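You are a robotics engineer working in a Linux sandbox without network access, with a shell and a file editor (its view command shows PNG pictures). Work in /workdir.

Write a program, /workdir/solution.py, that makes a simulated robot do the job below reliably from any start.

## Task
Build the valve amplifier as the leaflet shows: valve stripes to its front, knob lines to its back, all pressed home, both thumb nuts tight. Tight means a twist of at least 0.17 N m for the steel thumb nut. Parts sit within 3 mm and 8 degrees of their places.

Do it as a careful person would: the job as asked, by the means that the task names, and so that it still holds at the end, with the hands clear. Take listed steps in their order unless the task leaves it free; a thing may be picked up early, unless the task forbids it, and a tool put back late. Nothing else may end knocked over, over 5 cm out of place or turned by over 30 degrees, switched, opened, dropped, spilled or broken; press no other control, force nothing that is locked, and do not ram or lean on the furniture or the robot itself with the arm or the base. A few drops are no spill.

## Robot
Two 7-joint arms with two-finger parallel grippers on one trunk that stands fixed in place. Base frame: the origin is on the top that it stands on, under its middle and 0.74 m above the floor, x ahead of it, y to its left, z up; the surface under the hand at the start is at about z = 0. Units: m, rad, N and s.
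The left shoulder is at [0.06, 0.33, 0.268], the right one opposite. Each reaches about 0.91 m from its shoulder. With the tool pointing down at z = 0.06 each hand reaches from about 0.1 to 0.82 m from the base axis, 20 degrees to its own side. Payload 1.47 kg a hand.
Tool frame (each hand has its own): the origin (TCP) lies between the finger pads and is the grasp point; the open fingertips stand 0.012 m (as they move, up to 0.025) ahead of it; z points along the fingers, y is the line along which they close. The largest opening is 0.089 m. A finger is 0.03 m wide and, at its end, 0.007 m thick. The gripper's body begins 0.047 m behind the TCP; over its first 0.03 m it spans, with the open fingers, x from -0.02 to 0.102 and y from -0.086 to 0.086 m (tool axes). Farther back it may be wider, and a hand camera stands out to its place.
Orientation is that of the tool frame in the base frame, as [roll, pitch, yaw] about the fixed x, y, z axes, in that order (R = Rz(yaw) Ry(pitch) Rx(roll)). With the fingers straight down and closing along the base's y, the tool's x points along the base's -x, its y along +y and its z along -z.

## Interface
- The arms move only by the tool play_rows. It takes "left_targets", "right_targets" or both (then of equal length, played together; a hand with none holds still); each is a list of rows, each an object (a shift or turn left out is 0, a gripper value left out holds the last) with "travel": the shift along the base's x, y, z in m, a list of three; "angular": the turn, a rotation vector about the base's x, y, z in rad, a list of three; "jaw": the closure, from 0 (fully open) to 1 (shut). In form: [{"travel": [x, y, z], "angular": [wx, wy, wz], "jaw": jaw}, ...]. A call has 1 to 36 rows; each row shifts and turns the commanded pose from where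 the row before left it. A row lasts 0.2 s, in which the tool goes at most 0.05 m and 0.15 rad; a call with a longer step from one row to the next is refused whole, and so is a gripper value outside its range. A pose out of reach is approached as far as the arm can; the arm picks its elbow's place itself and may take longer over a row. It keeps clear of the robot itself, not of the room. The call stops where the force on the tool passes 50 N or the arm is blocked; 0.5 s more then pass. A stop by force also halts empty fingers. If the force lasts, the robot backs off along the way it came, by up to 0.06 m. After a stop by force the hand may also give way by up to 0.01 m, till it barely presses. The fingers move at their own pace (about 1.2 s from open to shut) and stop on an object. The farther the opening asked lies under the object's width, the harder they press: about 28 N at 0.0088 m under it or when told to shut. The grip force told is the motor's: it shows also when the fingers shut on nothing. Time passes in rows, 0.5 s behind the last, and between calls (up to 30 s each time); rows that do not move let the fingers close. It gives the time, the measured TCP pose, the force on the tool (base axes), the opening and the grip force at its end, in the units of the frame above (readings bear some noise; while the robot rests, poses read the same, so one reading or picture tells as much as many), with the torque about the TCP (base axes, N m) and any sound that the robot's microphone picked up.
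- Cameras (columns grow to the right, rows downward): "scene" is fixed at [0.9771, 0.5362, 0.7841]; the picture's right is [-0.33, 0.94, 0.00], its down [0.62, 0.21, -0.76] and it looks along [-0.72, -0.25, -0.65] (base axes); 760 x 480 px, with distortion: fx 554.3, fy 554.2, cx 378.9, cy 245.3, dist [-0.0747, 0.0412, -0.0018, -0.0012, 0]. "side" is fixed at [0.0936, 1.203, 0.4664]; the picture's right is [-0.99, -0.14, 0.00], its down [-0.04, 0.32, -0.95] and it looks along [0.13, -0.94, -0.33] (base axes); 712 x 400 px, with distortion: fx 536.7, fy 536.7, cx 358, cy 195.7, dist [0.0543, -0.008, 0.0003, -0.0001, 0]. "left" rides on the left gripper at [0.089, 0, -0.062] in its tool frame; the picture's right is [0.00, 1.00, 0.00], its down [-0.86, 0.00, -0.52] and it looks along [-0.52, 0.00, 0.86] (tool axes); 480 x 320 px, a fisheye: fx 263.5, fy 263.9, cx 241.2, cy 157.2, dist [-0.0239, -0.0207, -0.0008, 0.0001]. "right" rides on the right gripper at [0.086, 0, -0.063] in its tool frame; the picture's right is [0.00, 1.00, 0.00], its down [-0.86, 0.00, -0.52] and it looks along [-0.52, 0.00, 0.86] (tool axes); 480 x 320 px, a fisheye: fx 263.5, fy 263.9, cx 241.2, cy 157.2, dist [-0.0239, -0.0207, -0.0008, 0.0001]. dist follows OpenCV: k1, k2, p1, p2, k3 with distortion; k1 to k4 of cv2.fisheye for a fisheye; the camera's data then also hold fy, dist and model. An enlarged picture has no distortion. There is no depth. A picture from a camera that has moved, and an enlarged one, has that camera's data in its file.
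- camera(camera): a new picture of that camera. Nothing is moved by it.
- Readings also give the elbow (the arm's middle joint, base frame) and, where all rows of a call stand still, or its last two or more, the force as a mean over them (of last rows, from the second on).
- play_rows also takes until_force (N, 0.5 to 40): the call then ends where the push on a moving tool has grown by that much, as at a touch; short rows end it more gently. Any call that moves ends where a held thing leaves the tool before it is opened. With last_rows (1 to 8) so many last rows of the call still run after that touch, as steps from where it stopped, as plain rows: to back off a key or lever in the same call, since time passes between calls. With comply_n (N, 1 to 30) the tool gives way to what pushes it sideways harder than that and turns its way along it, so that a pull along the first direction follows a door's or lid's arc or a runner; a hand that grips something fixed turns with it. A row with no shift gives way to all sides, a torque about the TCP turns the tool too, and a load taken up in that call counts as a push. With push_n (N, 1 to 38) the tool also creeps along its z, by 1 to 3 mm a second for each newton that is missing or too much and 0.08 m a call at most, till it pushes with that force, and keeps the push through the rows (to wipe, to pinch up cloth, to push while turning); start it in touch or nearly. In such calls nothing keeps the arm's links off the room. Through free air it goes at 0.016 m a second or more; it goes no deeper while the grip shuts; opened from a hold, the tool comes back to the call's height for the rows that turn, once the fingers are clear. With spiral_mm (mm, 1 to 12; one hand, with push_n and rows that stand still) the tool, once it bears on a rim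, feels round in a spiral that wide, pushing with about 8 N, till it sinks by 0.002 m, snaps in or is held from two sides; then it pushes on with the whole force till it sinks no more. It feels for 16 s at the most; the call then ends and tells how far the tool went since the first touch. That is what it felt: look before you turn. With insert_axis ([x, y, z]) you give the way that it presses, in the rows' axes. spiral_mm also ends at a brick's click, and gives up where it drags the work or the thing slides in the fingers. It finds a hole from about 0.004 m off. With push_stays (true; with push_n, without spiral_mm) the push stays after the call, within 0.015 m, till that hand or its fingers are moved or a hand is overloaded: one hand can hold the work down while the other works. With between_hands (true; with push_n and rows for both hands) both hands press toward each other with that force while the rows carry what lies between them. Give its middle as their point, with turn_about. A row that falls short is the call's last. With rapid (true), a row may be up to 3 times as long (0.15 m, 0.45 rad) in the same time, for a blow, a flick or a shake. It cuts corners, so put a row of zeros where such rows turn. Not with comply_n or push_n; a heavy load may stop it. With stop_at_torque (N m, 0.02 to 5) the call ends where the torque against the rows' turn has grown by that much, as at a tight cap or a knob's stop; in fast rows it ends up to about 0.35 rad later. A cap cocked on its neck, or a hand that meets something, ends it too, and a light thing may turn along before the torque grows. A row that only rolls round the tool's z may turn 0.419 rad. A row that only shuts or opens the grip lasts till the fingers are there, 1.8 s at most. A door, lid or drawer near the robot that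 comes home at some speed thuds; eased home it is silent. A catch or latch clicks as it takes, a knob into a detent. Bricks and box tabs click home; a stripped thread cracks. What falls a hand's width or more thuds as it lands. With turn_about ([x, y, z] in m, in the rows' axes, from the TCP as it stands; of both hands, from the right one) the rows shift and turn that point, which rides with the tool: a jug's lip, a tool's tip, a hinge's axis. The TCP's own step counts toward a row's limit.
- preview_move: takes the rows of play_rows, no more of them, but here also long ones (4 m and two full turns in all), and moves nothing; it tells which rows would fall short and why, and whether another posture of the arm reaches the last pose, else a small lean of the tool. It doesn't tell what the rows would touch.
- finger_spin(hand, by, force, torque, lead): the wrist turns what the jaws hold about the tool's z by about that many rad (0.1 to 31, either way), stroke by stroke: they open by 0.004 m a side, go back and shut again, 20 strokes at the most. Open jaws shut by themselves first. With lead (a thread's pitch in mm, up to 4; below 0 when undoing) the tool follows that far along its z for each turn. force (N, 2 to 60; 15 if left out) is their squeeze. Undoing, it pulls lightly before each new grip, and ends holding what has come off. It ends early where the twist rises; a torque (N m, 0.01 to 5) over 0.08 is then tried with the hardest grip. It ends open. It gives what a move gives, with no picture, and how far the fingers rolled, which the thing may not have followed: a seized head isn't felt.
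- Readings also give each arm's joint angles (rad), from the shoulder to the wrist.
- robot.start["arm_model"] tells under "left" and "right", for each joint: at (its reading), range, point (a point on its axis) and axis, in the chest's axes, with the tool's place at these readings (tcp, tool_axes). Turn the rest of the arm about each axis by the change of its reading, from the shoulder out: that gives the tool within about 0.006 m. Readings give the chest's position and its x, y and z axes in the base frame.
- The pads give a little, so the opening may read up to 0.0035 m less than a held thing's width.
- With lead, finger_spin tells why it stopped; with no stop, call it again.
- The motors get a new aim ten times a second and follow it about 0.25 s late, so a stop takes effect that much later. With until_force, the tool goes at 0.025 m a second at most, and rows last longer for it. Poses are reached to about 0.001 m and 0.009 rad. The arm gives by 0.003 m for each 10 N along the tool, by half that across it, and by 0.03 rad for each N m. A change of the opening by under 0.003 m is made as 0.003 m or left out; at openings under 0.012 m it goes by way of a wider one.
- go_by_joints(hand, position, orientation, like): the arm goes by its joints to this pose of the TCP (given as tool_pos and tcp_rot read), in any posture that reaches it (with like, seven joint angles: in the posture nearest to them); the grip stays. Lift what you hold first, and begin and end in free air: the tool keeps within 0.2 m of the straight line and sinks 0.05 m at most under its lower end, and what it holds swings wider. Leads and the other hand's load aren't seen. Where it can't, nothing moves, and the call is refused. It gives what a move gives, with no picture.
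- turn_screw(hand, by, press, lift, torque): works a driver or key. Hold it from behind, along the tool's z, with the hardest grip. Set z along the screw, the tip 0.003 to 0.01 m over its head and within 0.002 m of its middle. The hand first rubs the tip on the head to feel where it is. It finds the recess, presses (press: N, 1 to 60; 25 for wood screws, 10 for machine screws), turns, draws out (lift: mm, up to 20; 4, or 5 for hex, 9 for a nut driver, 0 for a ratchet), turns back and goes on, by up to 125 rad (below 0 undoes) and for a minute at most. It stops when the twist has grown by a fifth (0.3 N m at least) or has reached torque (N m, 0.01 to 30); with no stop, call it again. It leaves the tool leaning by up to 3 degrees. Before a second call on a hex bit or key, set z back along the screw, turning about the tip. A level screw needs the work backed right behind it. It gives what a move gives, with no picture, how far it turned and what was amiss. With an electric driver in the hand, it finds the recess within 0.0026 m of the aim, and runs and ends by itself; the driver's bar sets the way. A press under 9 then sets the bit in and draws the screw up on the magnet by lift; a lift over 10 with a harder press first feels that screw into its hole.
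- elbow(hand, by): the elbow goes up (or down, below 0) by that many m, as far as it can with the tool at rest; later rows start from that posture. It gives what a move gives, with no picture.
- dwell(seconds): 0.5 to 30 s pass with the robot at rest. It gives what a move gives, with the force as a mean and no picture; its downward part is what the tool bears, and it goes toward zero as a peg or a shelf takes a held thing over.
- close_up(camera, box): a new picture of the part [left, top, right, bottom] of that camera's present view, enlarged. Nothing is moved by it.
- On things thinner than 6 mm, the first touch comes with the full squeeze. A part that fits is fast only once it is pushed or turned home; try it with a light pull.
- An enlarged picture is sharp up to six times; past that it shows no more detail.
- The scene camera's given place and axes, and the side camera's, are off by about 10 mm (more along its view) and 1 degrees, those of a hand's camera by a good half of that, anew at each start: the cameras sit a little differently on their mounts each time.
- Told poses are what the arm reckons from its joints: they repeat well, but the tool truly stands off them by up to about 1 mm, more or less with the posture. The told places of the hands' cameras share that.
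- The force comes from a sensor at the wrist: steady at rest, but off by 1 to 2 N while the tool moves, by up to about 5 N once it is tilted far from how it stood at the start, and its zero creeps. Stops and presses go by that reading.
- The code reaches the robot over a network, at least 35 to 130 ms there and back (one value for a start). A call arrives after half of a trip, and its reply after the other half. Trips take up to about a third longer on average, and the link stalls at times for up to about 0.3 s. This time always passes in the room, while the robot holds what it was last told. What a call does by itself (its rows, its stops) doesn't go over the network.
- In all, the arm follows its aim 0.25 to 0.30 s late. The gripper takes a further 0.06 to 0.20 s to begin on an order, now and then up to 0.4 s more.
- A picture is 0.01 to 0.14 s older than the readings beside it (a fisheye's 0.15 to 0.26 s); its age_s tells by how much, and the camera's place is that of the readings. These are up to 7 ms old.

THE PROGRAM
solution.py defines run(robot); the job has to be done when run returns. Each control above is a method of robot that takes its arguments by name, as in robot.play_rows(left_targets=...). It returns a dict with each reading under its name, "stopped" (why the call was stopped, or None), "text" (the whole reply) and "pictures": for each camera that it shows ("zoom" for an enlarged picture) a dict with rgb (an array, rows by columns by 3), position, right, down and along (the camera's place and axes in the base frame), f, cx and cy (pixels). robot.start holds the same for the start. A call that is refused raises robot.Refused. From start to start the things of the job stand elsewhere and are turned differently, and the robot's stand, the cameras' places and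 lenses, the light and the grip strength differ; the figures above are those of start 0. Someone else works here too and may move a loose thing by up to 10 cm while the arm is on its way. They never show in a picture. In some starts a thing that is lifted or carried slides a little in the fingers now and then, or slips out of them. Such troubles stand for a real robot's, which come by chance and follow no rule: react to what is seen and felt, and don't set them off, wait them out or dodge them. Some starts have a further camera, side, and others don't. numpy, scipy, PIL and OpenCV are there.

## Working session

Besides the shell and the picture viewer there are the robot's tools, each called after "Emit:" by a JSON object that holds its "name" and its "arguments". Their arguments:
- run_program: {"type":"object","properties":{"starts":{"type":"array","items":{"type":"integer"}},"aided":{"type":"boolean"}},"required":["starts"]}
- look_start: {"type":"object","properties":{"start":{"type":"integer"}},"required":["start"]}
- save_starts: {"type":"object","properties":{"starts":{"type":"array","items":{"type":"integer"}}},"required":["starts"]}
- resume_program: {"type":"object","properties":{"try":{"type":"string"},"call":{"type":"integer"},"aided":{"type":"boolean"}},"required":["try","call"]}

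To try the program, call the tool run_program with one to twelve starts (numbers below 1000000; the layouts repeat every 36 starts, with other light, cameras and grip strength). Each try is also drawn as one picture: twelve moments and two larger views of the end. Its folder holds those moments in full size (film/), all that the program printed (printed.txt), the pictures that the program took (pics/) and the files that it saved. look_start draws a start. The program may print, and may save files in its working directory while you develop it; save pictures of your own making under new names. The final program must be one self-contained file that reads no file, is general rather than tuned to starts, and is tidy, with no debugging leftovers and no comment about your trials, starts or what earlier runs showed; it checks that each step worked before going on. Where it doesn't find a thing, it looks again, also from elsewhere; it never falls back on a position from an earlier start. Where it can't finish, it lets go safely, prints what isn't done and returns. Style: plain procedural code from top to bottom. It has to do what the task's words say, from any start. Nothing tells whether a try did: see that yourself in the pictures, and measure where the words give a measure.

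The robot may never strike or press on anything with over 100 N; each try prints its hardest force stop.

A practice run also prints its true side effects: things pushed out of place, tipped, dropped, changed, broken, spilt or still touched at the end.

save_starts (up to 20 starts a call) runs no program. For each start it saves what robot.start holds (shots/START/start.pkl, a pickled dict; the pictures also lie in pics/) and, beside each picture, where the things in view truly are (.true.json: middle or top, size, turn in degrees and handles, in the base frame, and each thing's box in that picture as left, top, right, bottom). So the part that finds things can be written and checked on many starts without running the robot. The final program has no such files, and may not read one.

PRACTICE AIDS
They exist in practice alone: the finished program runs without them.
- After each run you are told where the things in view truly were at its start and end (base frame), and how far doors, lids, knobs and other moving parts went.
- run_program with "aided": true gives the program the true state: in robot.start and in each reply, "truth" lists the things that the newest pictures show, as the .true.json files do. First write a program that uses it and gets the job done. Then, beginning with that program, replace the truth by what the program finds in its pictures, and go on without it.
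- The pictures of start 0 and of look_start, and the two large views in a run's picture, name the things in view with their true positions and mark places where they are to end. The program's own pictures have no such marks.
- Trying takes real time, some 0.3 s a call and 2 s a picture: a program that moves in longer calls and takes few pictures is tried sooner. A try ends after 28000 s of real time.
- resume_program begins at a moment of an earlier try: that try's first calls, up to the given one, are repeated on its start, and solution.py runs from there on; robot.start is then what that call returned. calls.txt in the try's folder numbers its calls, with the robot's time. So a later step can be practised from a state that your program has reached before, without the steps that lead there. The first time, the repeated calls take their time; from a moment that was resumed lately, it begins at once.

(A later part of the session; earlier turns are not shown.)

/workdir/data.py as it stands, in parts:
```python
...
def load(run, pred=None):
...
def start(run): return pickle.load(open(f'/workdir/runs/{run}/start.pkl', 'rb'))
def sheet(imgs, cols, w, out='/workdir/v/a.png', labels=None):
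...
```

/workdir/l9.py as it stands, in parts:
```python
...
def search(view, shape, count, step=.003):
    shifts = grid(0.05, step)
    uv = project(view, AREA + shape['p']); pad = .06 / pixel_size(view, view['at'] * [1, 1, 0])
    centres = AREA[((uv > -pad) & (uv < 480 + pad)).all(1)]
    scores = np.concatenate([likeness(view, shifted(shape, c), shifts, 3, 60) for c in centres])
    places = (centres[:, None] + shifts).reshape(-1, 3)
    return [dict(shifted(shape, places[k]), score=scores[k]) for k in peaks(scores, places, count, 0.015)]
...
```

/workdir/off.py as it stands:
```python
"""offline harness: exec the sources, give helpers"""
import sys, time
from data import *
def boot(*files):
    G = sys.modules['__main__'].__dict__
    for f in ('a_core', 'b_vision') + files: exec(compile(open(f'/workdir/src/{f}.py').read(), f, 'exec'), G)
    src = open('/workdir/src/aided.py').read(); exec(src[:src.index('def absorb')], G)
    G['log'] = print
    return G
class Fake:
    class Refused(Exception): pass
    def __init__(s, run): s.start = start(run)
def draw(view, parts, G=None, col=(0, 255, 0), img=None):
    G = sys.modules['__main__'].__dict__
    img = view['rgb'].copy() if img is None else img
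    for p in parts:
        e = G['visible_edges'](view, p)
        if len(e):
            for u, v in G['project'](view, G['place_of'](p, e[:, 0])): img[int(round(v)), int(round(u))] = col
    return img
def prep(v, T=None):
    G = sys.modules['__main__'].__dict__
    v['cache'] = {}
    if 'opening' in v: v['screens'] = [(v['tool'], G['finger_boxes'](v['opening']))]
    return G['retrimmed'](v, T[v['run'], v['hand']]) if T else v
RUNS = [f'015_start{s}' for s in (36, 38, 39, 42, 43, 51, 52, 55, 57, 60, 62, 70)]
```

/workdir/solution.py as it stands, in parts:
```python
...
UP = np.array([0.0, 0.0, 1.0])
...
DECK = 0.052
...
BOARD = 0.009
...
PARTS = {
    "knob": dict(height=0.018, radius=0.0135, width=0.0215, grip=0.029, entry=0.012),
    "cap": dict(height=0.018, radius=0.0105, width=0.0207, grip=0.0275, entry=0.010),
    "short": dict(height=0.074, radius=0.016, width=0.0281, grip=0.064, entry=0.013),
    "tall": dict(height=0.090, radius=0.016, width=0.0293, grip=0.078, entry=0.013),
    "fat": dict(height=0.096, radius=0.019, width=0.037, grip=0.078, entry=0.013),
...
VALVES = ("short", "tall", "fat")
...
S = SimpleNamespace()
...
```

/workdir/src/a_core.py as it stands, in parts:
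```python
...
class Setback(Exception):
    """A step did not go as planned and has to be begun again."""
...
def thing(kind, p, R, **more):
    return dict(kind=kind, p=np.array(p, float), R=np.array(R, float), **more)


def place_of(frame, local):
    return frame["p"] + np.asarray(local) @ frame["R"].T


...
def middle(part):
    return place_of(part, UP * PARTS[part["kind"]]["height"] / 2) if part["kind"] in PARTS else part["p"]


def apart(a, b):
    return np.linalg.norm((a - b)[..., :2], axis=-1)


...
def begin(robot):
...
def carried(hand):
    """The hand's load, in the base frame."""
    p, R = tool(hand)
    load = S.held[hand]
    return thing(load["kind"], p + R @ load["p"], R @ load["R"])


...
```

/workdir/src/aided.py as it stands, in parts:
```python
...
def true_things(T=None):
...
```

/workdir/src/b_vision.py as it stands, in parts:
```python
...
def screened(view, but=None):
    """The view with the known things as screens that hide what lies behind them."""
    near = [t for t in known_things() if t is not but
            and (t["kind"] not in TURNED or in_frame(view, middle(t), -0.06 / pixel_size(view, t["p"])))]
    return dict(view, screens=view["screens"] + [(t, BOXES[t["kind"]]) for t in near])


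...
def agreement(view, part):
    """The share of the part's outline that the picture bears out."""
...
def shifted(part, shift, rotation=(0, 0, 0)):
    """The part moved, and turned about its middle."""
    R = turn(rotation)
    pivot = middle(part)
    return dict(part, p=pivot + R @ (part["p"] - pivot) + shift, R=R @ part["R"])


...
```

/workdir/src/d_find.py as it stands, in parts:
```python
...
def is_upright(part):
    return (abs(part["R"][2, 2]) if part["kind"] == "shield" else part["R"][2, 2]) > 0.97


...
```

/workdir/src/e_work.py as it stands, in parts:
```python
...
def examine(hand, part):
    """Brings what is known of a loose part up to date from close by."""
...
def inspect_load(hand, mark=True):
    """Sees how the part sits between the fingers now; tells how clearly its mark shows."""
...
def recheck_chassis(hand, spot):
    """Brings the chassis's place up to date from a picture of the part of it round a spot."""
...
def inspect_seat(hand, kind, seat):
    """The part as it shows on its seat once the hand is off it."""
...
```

```bash
cd /workdir; cat > m4.py <<'E'
from off import *
import collections
boot('c_shapes','d_find','e_work')
T = pickle.load(open('trims.pkl','rb'))
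rng=np.random.default_rng(1)
RES=collections.defaultdict(list)
def use(v):
    global zoom
    h=v['hand']; S.now=dict(S.now); S.now[h+'_tool_pos']=v['tool']['p']; S.now[h+'_tcp_rot']=Rotation.from_matrix(v['tool']['R']).as_euler('xyz'); S.now[h+'_gripper_width']=v['opening']
    zoom=lambda *a: dict(v,screens=list(v['screens']))
    st=v['state']; S.chassis=st['chassis']; S.loose=list(st['loose']); S.fitted=list(st['fitted']); S.held=dict(st['held']); S.leaflet=None
    return h
_locate=locate
def locate(*a,**k):
    global last
    last=_locate(*a,**k); return last
def near(v,kind,p):
    L=[t for t in true_things(v['truth']) if t['kind']==kind]
    return min(L,key=lambda t:np.linalg.norm(t['p']-p)) if L else None
which=sys.argv[1].split(',')
for run in RUNS[int(sys.argv[2])::int(sys.argv[3])]:
    if run[-2:]=='55': continue
    begin(Fake(run))
    for v in load(run, lambda d: d['tag'][0] in which and d['dist'] is None):
        v=prep(v,T); h=use(v); tag,kind=v['tag'][:2]; t0=time.time()
        try:
            if tag=='target':
                c=S.chassis; seat=np.array(v['tag'][2]); S.chassis=shifted(c,np.r_[rng.normal(size=2)*.001,0],UP*rng.normal()*.002)
                try: recheck_chassis(h,None)
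                except Setback: pass
                e=(place_of(last,seat)-place_of(c,seat))*1000; RES[tag,kind].append((last['score'],np.linalg.norm(e),0,0,time.time()-t0))
            if tag=='held':
                t=near(v,kind,carried(h)['p']); c=inspect_load(h); s=carried(h); e=(s['p']-t['p'])*1000
                RES[tag,kind].append((agreement(v,s),np.linalg.norm(e[:2]),e[2],np.degrees(np.arccos(s['R'][2,2]))-t['tilt'],time.time()-t0))
            if tag=='pick':
                p=min([t for t in S.loose if t['kind']==kind],key=lambda t:apart(t['p'],v['tool']['p'])); t=near(v,kind,p['p']); gone=t is None or apart(t['p'],p['p'])>.02
                p.update(shifted(p,rng.normal(size=3)*.002))
                try: examine(h,p)
                except Setback: pass
                if gone: print('gone',kind,last['score']); continue
                e=(last['p']-t['p'])*1000; RES[tag,kind].append((last['score'],np.linalg.norm(e[:2]),e[2],np.degrees(np.arccos(last['R'][2,2])),time.time()-t0))
            if tag=='done':
                rise=rest=lambda *a:None; S.fitted=S.fitted[:-1]; seat=v['tag'][2]; t=near(v,kind,place_of(S.chassis,seat)); s=inspect_seat(h,kind,seat); e=(s['p']-t['p'])*1000
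                RES[tag,kind].append((s['score'],np.linalg.norm(e[:2]),e[2],np.degrees(np.arccos(s['R'][2,2])),time.time()-t0))
        except Setback as e: print(run,v['tag'],e)
for k in sorted(RES):
    A=np.array(RES[k]); print(k,len(A),'score',np.quantile(A[:,0],[0,.1,.5]).round(2),'xy',np.quantile(A[:,1],[.5,.9,1]).round(1),'z',np.quantile(A[:,2],[0,.1,.5,.9,1]).round(1),'tilt',np.quantile(abs(A[:,3]),[.5,1]).round(1),'t %.2f'%A[:,4].mean())
E
(OMP_NUM_THREADS=1 python3 m4.py target,pick 0 1 > /tmp/o1 2>&1 &  OMP_NUM_THREADS=1 python3 m4.py held,done 0 1 > /tmp/o2 2>&1; wait); cat /tmp/o1 /tmp/o2
```

```text
gone knob 0.10442144741690904
gone knob 0.1050064502326883
gone cap 0.07237226841081537
gone knob 0.12228404530905171
('pick', 'cap') 10 score [0.55 0.57 0.59] xy [1.  1.6 1.7] z [-2.  -2.  -0.8 -0.   0.2] tilt [0.6 0.9] t 0.12
('pick', 'fat') 10 score [0.37 0.49 0.54] xy [0.8 1.3 1.5] z [-0.7  0.5  1.5  1.8  1.9] tilt [0.6 0.8] t 0.12
('pick', 'guard') 10 score [0.67 0.69 0.71] xy [0.7 1.  1.1] z [-0.3  0.   0.2  0.5  0.7] tilt [0.2 0.4] t 0.10
('pick', 'knob') 32 score [0.61 0.61 0.65] xy [1.4 2.3 3. ] z [-2.9 -2.3  0.4  1.   1.7] tilt [0.7 2.4] t 0.12
('pick', 'nut') 21 score [0.52 0.54 0.61] xy [0.9 1.5 1.6] z [-1.6 -1.3 -0.9 -0.5 -0.2] tilt [0.2 0.6] t 0.12
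('pick', 'shield') 15 score [0.56 0.58 0.64] xy [0.7 1.4 2. ] z [-0.8 -0.6 -0.3  0.   0.3] tilt [0.3 0.8] t 0.12
('pick', 'short') 20 score [0.52 0.55 0.58] xy [0.7 1.3 1.4] z [0.  0.2 0.5 0.7 0.9] tilt [0.2 0.4] t 0.12
('pick', 'tall') 18 score [0.53 0.55 0.58] xy [0.6 1.1 1.4] z [-0.4  0.3  0.5  1.   1.1] tilt [0.2 0.3] t 0.12
('target', 'cap') 10 score [0.69 0.76 0.79] xy [0.7 1.  1.2] z [0. 0. 0. 0. 0.] tilt [0. 0.] t 0.08
('target', 'fat') 10 score [0.64 0.68 0.75] xy [0.7 1.2 1.3] z [0. 0. 0. 0. 0.] tilt [0. 0.] t 0.08
('target', 'guard') 10 score [0.59 0.7  0.77] xy [2.  3.9 5.3] z [0. 0. 0. 0. 0.] tilt [0. 0.] t 0.09
('target', 'knob') 29 score [0.66 0.71 0.75] xy [0.7 1.1 1.8] z [0. 0. 0. 0. 0.] tilt [0. 0.] t 0.08
('target', 'nut') 19 score [0.51 0.51 0.59] xy [1.2 2.2 2.9] z [0. 0. 0. 0. 0.] tilt [0. 0.] t 0.10
('target', 'shield') 15 score [0.44 0.45 0.52] xy [0.8 1.8 2.3] z [0. 0. 0. 0. 0.] tilt [0. 0.] t 0.09
('target', 'short') 20 score [0.59 0.62 0.77] xy [0.8 1.4 1.6] z [0. 0. 0. 0. 0.] tilt [0. 0.] t 0.09
('target', 'tall') 18 score [0.74 0.76 0.79] xy [0.5 1.1 1.9] z [0. 0. 0. 0. 0.] tilt [0. 0.] t 0.09
('done', 'cap') 10 score [0.54 0.55 0.59] xy [0.8 1.2 1.5] z [-0.4 -0.3  0.2  1.2  1.5] tilt [0.3 1.1] t 0.08
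('done', 'fat') 10 score [0.44 0.45 0.51] xy [0.9 1.4 2.1] z [0.6 0.6 1.  1.3 1.4] tilt [0.5 0.7] t 0.12
('done', 'guard') 10 score [0.55 0.55 0.63] xy [0.6 1.1 2. ] z [-0.1  0.   0.2  0.5  0.6] tilt [0.3 0.5] t 0.10
('done', 'knob') 29 score [0.19 0.66 0.71] xy [0.8 1.4 6.9] z [-7.5  0.3  0.6  1.   1.2] tilt [0.6 1.2] t 0.09
('done', 'nut') 19 score [0.46 0.5  0.56] xy [0.9 1.5 2.7] z [0.1 0.6 1.4 2.3 2.5] tilt [0.7 1. ] t 0.09
('done', 'shield') 15 score [0.43 0.51 0.68] xy [0.8 1.7 2.3] z [-1.7 -0.5  0.   0.3  0.5] tilt [0.4 0.6] t 0.11
('done', 'short') 20 score [0.44 0.48 0.52] xy [0.8 1.4 1.5] z [-1.3 -1.1 -0.7  0.5  1. ] tilt [0.2 0.6] t 0.11
('done', 'tall') 18 score [0.46 0.47 0.54] xy [0.6 1.3 1.5] z [-1.4 -1.  -0.1  1.1  1.3] tilt [0.2 0.4] t 0.12
('held', 'cap') 10 score [0.51 0.54 0.57] xy [0.9 1.3 1.4] z [-0.4 -0.3 -0.   0.6  0.6] tilt [0.1 0.4] t 0.22
('held', 'fat') 10 score [0.35 0.36 0.39] xy [1.1 1.5 1.8] z [-2.2 -1.7  0.3  1.   1. ] tilt [0.6 1. ] t 0.24
('held', 'guard') 10 score [0.4  0.47 0.5 ] xy [0.7 0.9 0.9] z [-2.9 -1.1  0.2  0.7  0.7] tilt [0.3 1.6] t 0.18
('held', 'knob') 29 score [0.48 0.55 0.58] xy [1.3 2.1 2.7] z [-1.8 -1.3 -1.  -0.6 -0.2] tilt [0.5 1.2] t 0.22
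('held', 'nut') 19 score [0.65 0.68 0.71] xy [0.6 1.2 1.3] z [-0.8 -0.4 -0.1  0.5  0.8] tilt [0.2 1.5] t 0.22
('held', 'shield') 15 score [0.54 0.56 0.58] xy [1.  1.4 1.8] z [-1.6 -1.5 -0.9 -0.5 -0.2] tilt [0.2 0.5] t 0.22
('held', 'short') 20 score [0.37 0.4  0.44] xy [0.9 1.3 1.6] z [-0.8 -0.5 -0.1  0.5  0.5] tilt [0.2 0.6] t 0.22
('held', 'tall') 18 score [0.38 0.4  0.44] xy [0.6 1.2 1.8] z [-0.3 -0.2  0.2  0.7  0.8] tilt [0.3 0.7] t 0.23
```

```bash
cd /workdir; cat > m5.py <<'E'
exec(open('m4.py').read().split('which=')[0])
ims=[];L=[]
for run in RUNS[:4]:
    begin(Fake(run))
    for v in load(run, lambda d: d['tag'][0]=='target' and d['tag'][1] in ('guard','nut','shield') and d['dist'] is None)[-4:]:
        v=prep(v,T); h=use(v); c=S.chassis; seat=v['tag'][2]
        recheck_chassis(h,None); e=(place_of(last,seat)-place_of(c,seat))*1000
        w=screened(dict(v,screens=list(v['screens'])),S.chassis); w['screens']+=[(S.chassis, BOXES["chassis"]),(carried(h), BOXES[S.held[h]["kind"]])]
        im=draw(w,[last]); ims.append(im); L.append(f"{v['tag'][1]} {last['score']:.2f} {(e@c['R']).round(1)}")
sheet(ims[:12],4,380,labels=L)
E
python3 m5.py
```

```text
(no output)
```

View /workdir/v/a.png

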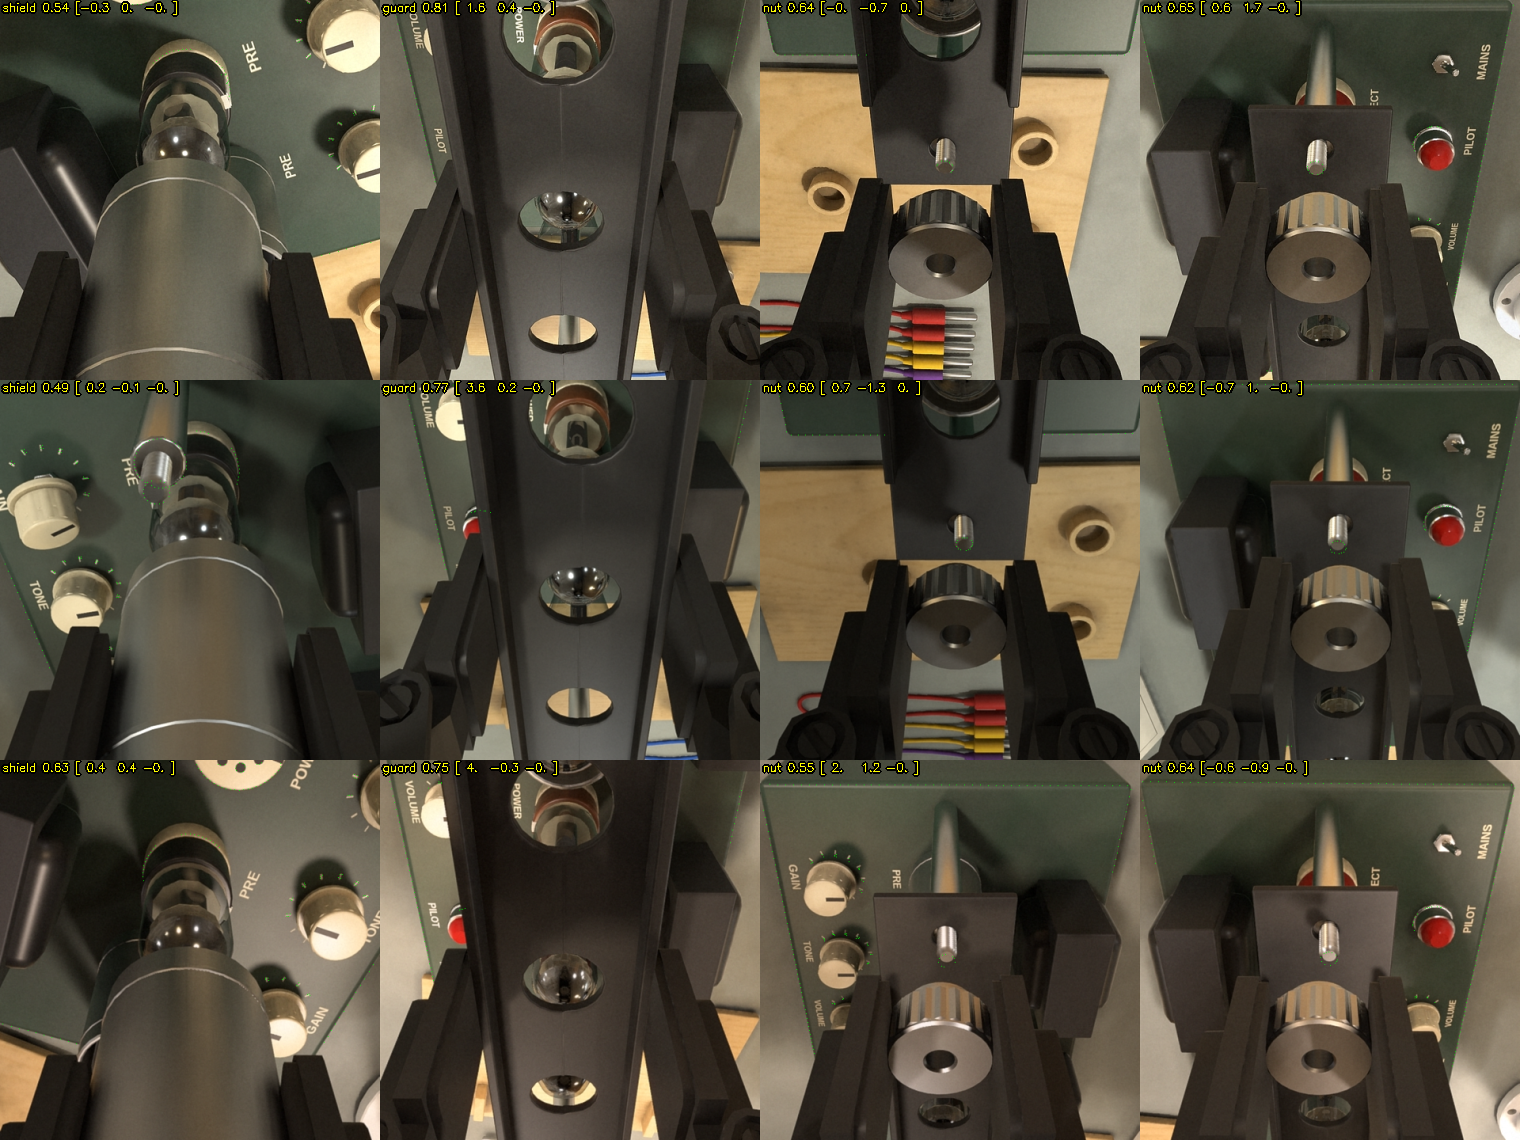

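```bash
cd /workdir; cat > ed.py <<'E'
class F:
    def __init__(s,name): s.path='/workdir/src/'+name+'.py'; s.t=open(s.path).read()
    def rep(s,a,b):
        assert s.t.count(a)==1,(a,s.t.count(a)); s.t=s.t.replace(a,b); open(s.path,'w').write(s.t); return s
    def fn(s,name,new):
        import re
        m=re.search(r'^def '+name+r'\(.*?(?=^\S(?<!\))|\Z)',s.t,re.S|re.M); a=m.start()
        m2=re.compile(r'\n\n\n(?=\S)|\Z').search(s.t,a); tail=s.t[m2.start():]
        s.t=s.t[:a]+new.strip('\n')+(tail if tail else '\n') if new else s.t[:a]+tail[3:]
        open(s.path,'w').write(s.t); return s
E
python3 - <<'E'
from ed import F
F('b_vision').rep('''def retrimmed(view''','''def track(view, part, spread, reach, others=(), axes=np.eye(3)):
    """The part near where it is expected, unless it shows clearly better farther off."""
    near = fit(view, part, spread, 0.0015, axes)
    far = locate(view, [part, *others], reach, np.r_[np.maximum(spread[:2], 0.002), spread[2:]], 3, axes)
    return far if far["score"] > near["score"] + 0.06 else near


def retrimmed(view''')
F('c_shapes').rep('''    "short": valve_shape''','''    "stud": ([(0, 0), (0, 2.5), (11.5, 2.5), (11.5, 0)], [(11.5, 2.5)]),
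    "short": valve_shape''')
F('a_core').rep('POST_TOP = 0.169\n','GUARD_TOP = 0.1575\nPOST_TOP = 0.169\n')
F('d_find').rep('(0.1575,)','(GUARD_TOP,)').rep('filter(missing, TURNED)','filter(missing, RIVALS[0] + RIVALS[1])')
e=F('e_work')
e.rep('''    part.update(seen)
    return view''','''    level = min((0.0, BOARD + 0.001 * (part["kind"] in VALVES), DECK), key=lambda z: abs(z - seen["p"][2]))
    if is_upright(seen) and abs(level - seen["p"][2]) < 0.004:
        ray = middle(seen) - view["at"]
        seen = shifted(seen, ray * (level - seen["p"][2]) / ray[2])
    part.update(seen)
    return view''')
e.rep('''        guesses = [shifted(expected, 0, R[:, 1] * tilt) for tilt in (0.0, -0.15, 0.15, -0.3, 0.3)]
        tilt = 0.01 if PARTS[kind]["height"] < 0.03 else 0.03
        fits = [locate(view, group, reach, [0.002, 0.002, 0.0004, 0.002, 0.002, tilt], 3, R.T[[0, 2, 1]])
                for group, reach in ((guesses[:1], 0.004), (guesses, 0.02))]
        seen = fits[1] if fits[1]["score"] > fits[0]["score"] + 0.04 else fits[0]
''','''        swung = [shifted(expected, 0, R[:, 1] * tilt) for tilt in (-0.15, 0.15, -0.3, 0.3)]
        tilt = 0.005 if PARTS[kind]["height"] < 0.03 else 0.015
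        seen = track(view, expected, [0.001, 0.0002, 0.0002, 0.002, 0.002, tilt], 0.02, swung, R.T[[0, 2, 1]])
''')
e.rep('''    seen = locate(view, [S.chassis], 0.004, [0.0015, 0.0015, 0, 0, 0, 0.004])
    if seen["score"] < CONVINCING:
        raise Setback("the chassis is not where it was")
    S.chassis = thing("chassis", seen["p"], seen["R"])
''','''    seen = track(view, S.chassis, [0.0005, 0.0005, 0, 0, 0, 0.002], 0.006)
    if seen["score"] < CONVINCING:
        raise Setback("the chassis is not where it was")
    S.chassis = thing("chassis", seen["p"], seen["R"])


def aim_at_stud(hand, seat):
    stud = thing("stud", place_of(S.chassis, [*seat[:2], GUARD_TOP]), np.eye(3))
    view = zoom(hand, stud["p"] + 0.006 * UP, 0.015)
    view["screens"].append((carried(hand), BOXES["nut"]))
    seen = locate(view, [stud], 0.004, [0.002, 0.002, 0, 0, 0, 0])
    if seen["score"] > CONVINCING:
        S.chassis = shifted(S.chassis, seen["p"] - stud["p"])
''')
e.rep('''        inspect_load(hand)
        if not can_be''','''        if S.held[hand]["kind"] == "nut":
            aim_at_stud(hand, seat)
        inspect_load(hand)
        if not can_be''')
E
cat > m6.py <<'E'
exec(open('m4.py').read().split('which=')[0])
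for run in RUNS[int(sys.argv[1])::2]:
    if run[-2:]=='55': continue
    begin(Fake(run))
    for v in load(run, lambda d: d['tag'][0] in ('held','target','pick') and d['dist'] is None):
        v=prep(v,T); h=use(v); tag,kind=v['tag'][:2]; R=v['tool']['R']
        if tag=='pick':
            p=min([t for t in S.loose if t['kind']==kind],key=lambda t:apart(t['p'],v['tool']['p'])); t=near(v,kind,p['p'])
            if t is None or apart(t['p'],p['p'])>.02: continue
            p.update(shifted(p,rng.normal(size=3)*.002)); examine(h,p); ep=(p['p']-t['p'])*1000@R
        if tag=='held':
            t=near(v,kind,carried(h)['p']); S.held[h]['p']=S.held[h]['p']+ep/1000*[1,0,1]; inspect_load(h); s=carried(h); eh=(s['p']-t['p'])*1000@R
        if tag=='target':
            c=S.chassis; seat=np.array(v['tag'][2]); S.chassis=shifted(c,np.r_[rng.normal(size=2)*.0007,0],UP*rng.normal()*.002)
            recheck_chassis(h,None); sc=0
            if kind=='nut': aim_at_stud(h,seat); sc=last['score']
            et=(place_of(S.chassis,seat)-place_of(c,seat))*1000@R; RES[kind].append(np.r_[ep,eh,et[:2],(eh-et)[:2],sc])
pickle.dump(dict(RES),open(f'/tmp/r{sys.argv[1]}.pkl','wb'))
E
cat > m6r.py <<'E'
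import pickle,numpy as np
a,b=[pickle.load(open(f'/tmp/r{i}.pkl','rb')) for i in (0,1)]
for k in a:
    A=np.array(a[k]+b[k]); f=lambda i:' '.join('%.1f±%.1f'%(A[:,j].mean(),A[:,j].std()) for j in i)
    print(k,'pick',f((0,1,2)),'| held',f((3,4,5)),'| target',f((6,7)),'| diff',f((8,9)),'max %.1f'%np.linalg.norm(A[:,8:10],axis=1).max(),A[:,10].min().round(2))
E
export OMP_NUM_THREADS=1; python3 m6.py 0 & python3 m6.py 1; wait; python3 m6r.py
```

```text
knob pick -0.1±0.6 -0.1±0.6 -0.0±0.0 | held -0.7±0.6 -0.0±0.6 0.6±0.3 | target -0.1±0.5 -0.0±0.6 | diff -0.7±0.5 0.0±0.4 max 1.6 0.0
cap pick -0.2±0.3 0.2±0.7 -0.0±0.0 | held -0.7±0.5 0.1±0.6 0.1±0.3 | target -0.2±0.3 -0.1±0.6 | diff -0.5±0.5 0.2±0.4 max 1.5 0.0
short pick -0.6±0.6 0.0±0.5 -0.0±0.0 | held -0.5±0.7 -0.0±0.6 0.1±0.3 | target -0.1±0.6 0.1±0.6 | diff -0.3±0.4 -0.1±0.6 max 1.7 0.0
shield pick 0.5±0.6 0.1±0.6 -0.0±0.0 | held -0.2±0.6 -0.1±0.6 0.7±0.3 | target 0.0±0.7 0.1±0.7 | diff -0.2±0.5 -0.2±0.6 max 1.3 0.0
tall pick -0.5±0.6 0.1±0.4 -0.0±0.0 | held -0.2±0.7 0.0±0.5 -0.1±0.2 | target 0.0±0.6 0.2±0.3 | diff -0.2±0.4 -0.1±0.4 max 1.0 0.0
fat pick -1.0±0.4 0.2±0.6 -0.0±0.0 | held -0.6±0.7 0.0±0.5 0.0±0.5 | target -0.1±0.6 0.1±0.5 | diff -0.6±0.4 -0.0±0.6 max 1.5 0.0
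guard pick 0.1±0.5 0.2±0.6 -0.2±0.3 | held -0.5±1.5 -0.0±0.3 0.4±1.7 | target -1.5±2.3 0.2±0.4 | diff 1.0±3.1 -0.2±0.6 max 6.2 0.0
nut pick -0.1±0.7 0.1±0.5 0.5±0.0 | held -0.0±0.6 0.0±0.5 0.1±0.4 | target 0.6±0.7 0.3±1.0 | diff -0.7±0.4 -0.3±1.0 max 1.8 0.39
```

```bash
cd /workdir; cat > m7.py <<'E'
exec(open('m4.py').read().split('which=')[0])
ims=[];L=[]
for run in RUNS:
    if run[-2:]=='55': continue
    begin(Fake(run))
    for v in load(run, lambda d: d['tag'][:2]==('held','guard') and d['dist'] is None):
        v=prep(v,T); h=use(v); R=v['tool']['R']; ex=carried(h); t=near(v,'guard',ex['p']); ax=R.T[[0,2,1]]
        out=[run[-2:],'true off',((t['p']-ex['p'])@R*1000).round(1),t['tilt']]
        for f in (fit(v,ex,[.001,.0002,.0002,.002,.002,.015],.0015,ax),fit(v,ex,[.002,.002,.0002,.002,.002,.015],.0015,ax),locate(v,[ex],.02,[.002,.002,.0002,.002,.002,.015],3,ax)):
            out+=['|',round(f['score'],2),((f['p']-t['p'])@R*1000).round(1),np.degrees(np.arccos(f['R'][2,2])).round(1)]
        print(*out); ims.append(draw(v,[f])); L.append(run)
sheet(ims[:4],4,380,labels=L)
E
python3 m7.py
```

```text
36 true off [-0.7  0.2  0.2] 0 | 0.6 [ 0.5 -0.1 -0.2] 0.1 | 0.6 [ 0.5 -0.1 -0.2] 0.1 | 0.6 [ 0.5 -0.1 -0.2] 0.1
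38 true off [-2.5 -0.3  0.1] 0 | 0.52 [ 0.3 -0.1 -0.1] 0.4 | 0.52 [ 0.3 -0.1 -0.1] 0.4 | 0.43 [-7.6  0.   8.7] 1.5
39 true off [ 0.4 -0.9  9.1] 0 | 0.14 [-0.8  1.2 -8.8] 2.4 | 0.21 [-0.9  1.1 -5.4] 0.4 | 0.45 [-0.7 -0.  -0.8] 0.2
42 true off [ 4.4 -0.6  4.4] 0 | 0.18 [-5.6  1.1 -4.3] 0.3 | 0.28 [-7.7  0.1  0.3] 0.6 | 0.5 [-0.9  0.1  0.2] 0.4
43 true off [ 0.7 -0.4  2.1] 0 | 0.34 [ 1.9 -0.1 -1.7] 0.8 | 0.47 [-0.2 -0.3  0.5] 0.2 | 0.42 [-0.8  0.1  1.7] 1.1
51 true off [ 1.6 -0.1 -0.5] 0 | 0.47 [-0.6  0.1  0.5] 0.3 | 0.48 [-0.5  0.1  0.8] 0.6 | 0.48 [-0.5  0.1  0.8] 0.5
52 true off [ 0.1 -0.3  0.4] 0 | 0.56 [-0.1 -0.1 -0.5] 0.2 | 0.55 [-0.1 -0.1 -0.7] 0.2 | 0.55 [-0.1 -0.1 -0.7] 0.2
57 true off [-1.  -0.   0.4] 0 | 0.51 [ 0.8  0.3 -0.4] 0.6 | 0.51 [ 0.8  0.3 -0.3] 0.7 | 0.51 [ 0.8  0.2 -0.3] 0.7
60 true off [-1.3  0.6 -0.6] 0 | 0.32 [ 1.6 -0.5  0.6] 0.8 | 0.39 [-0.8 -0.1  3. ] 1.7 | 0.4 [-0.8 -0.1  3. ] 1.7
70 true off [ 0.5 -1.1 -0.4] 0 | 0.46 [0.6 0.5 0.4] 0.2 | 0.48 [0.6 0.6 1. ] 0.3 | 0.48 [0.6 0.6 0.9] 0.3
```

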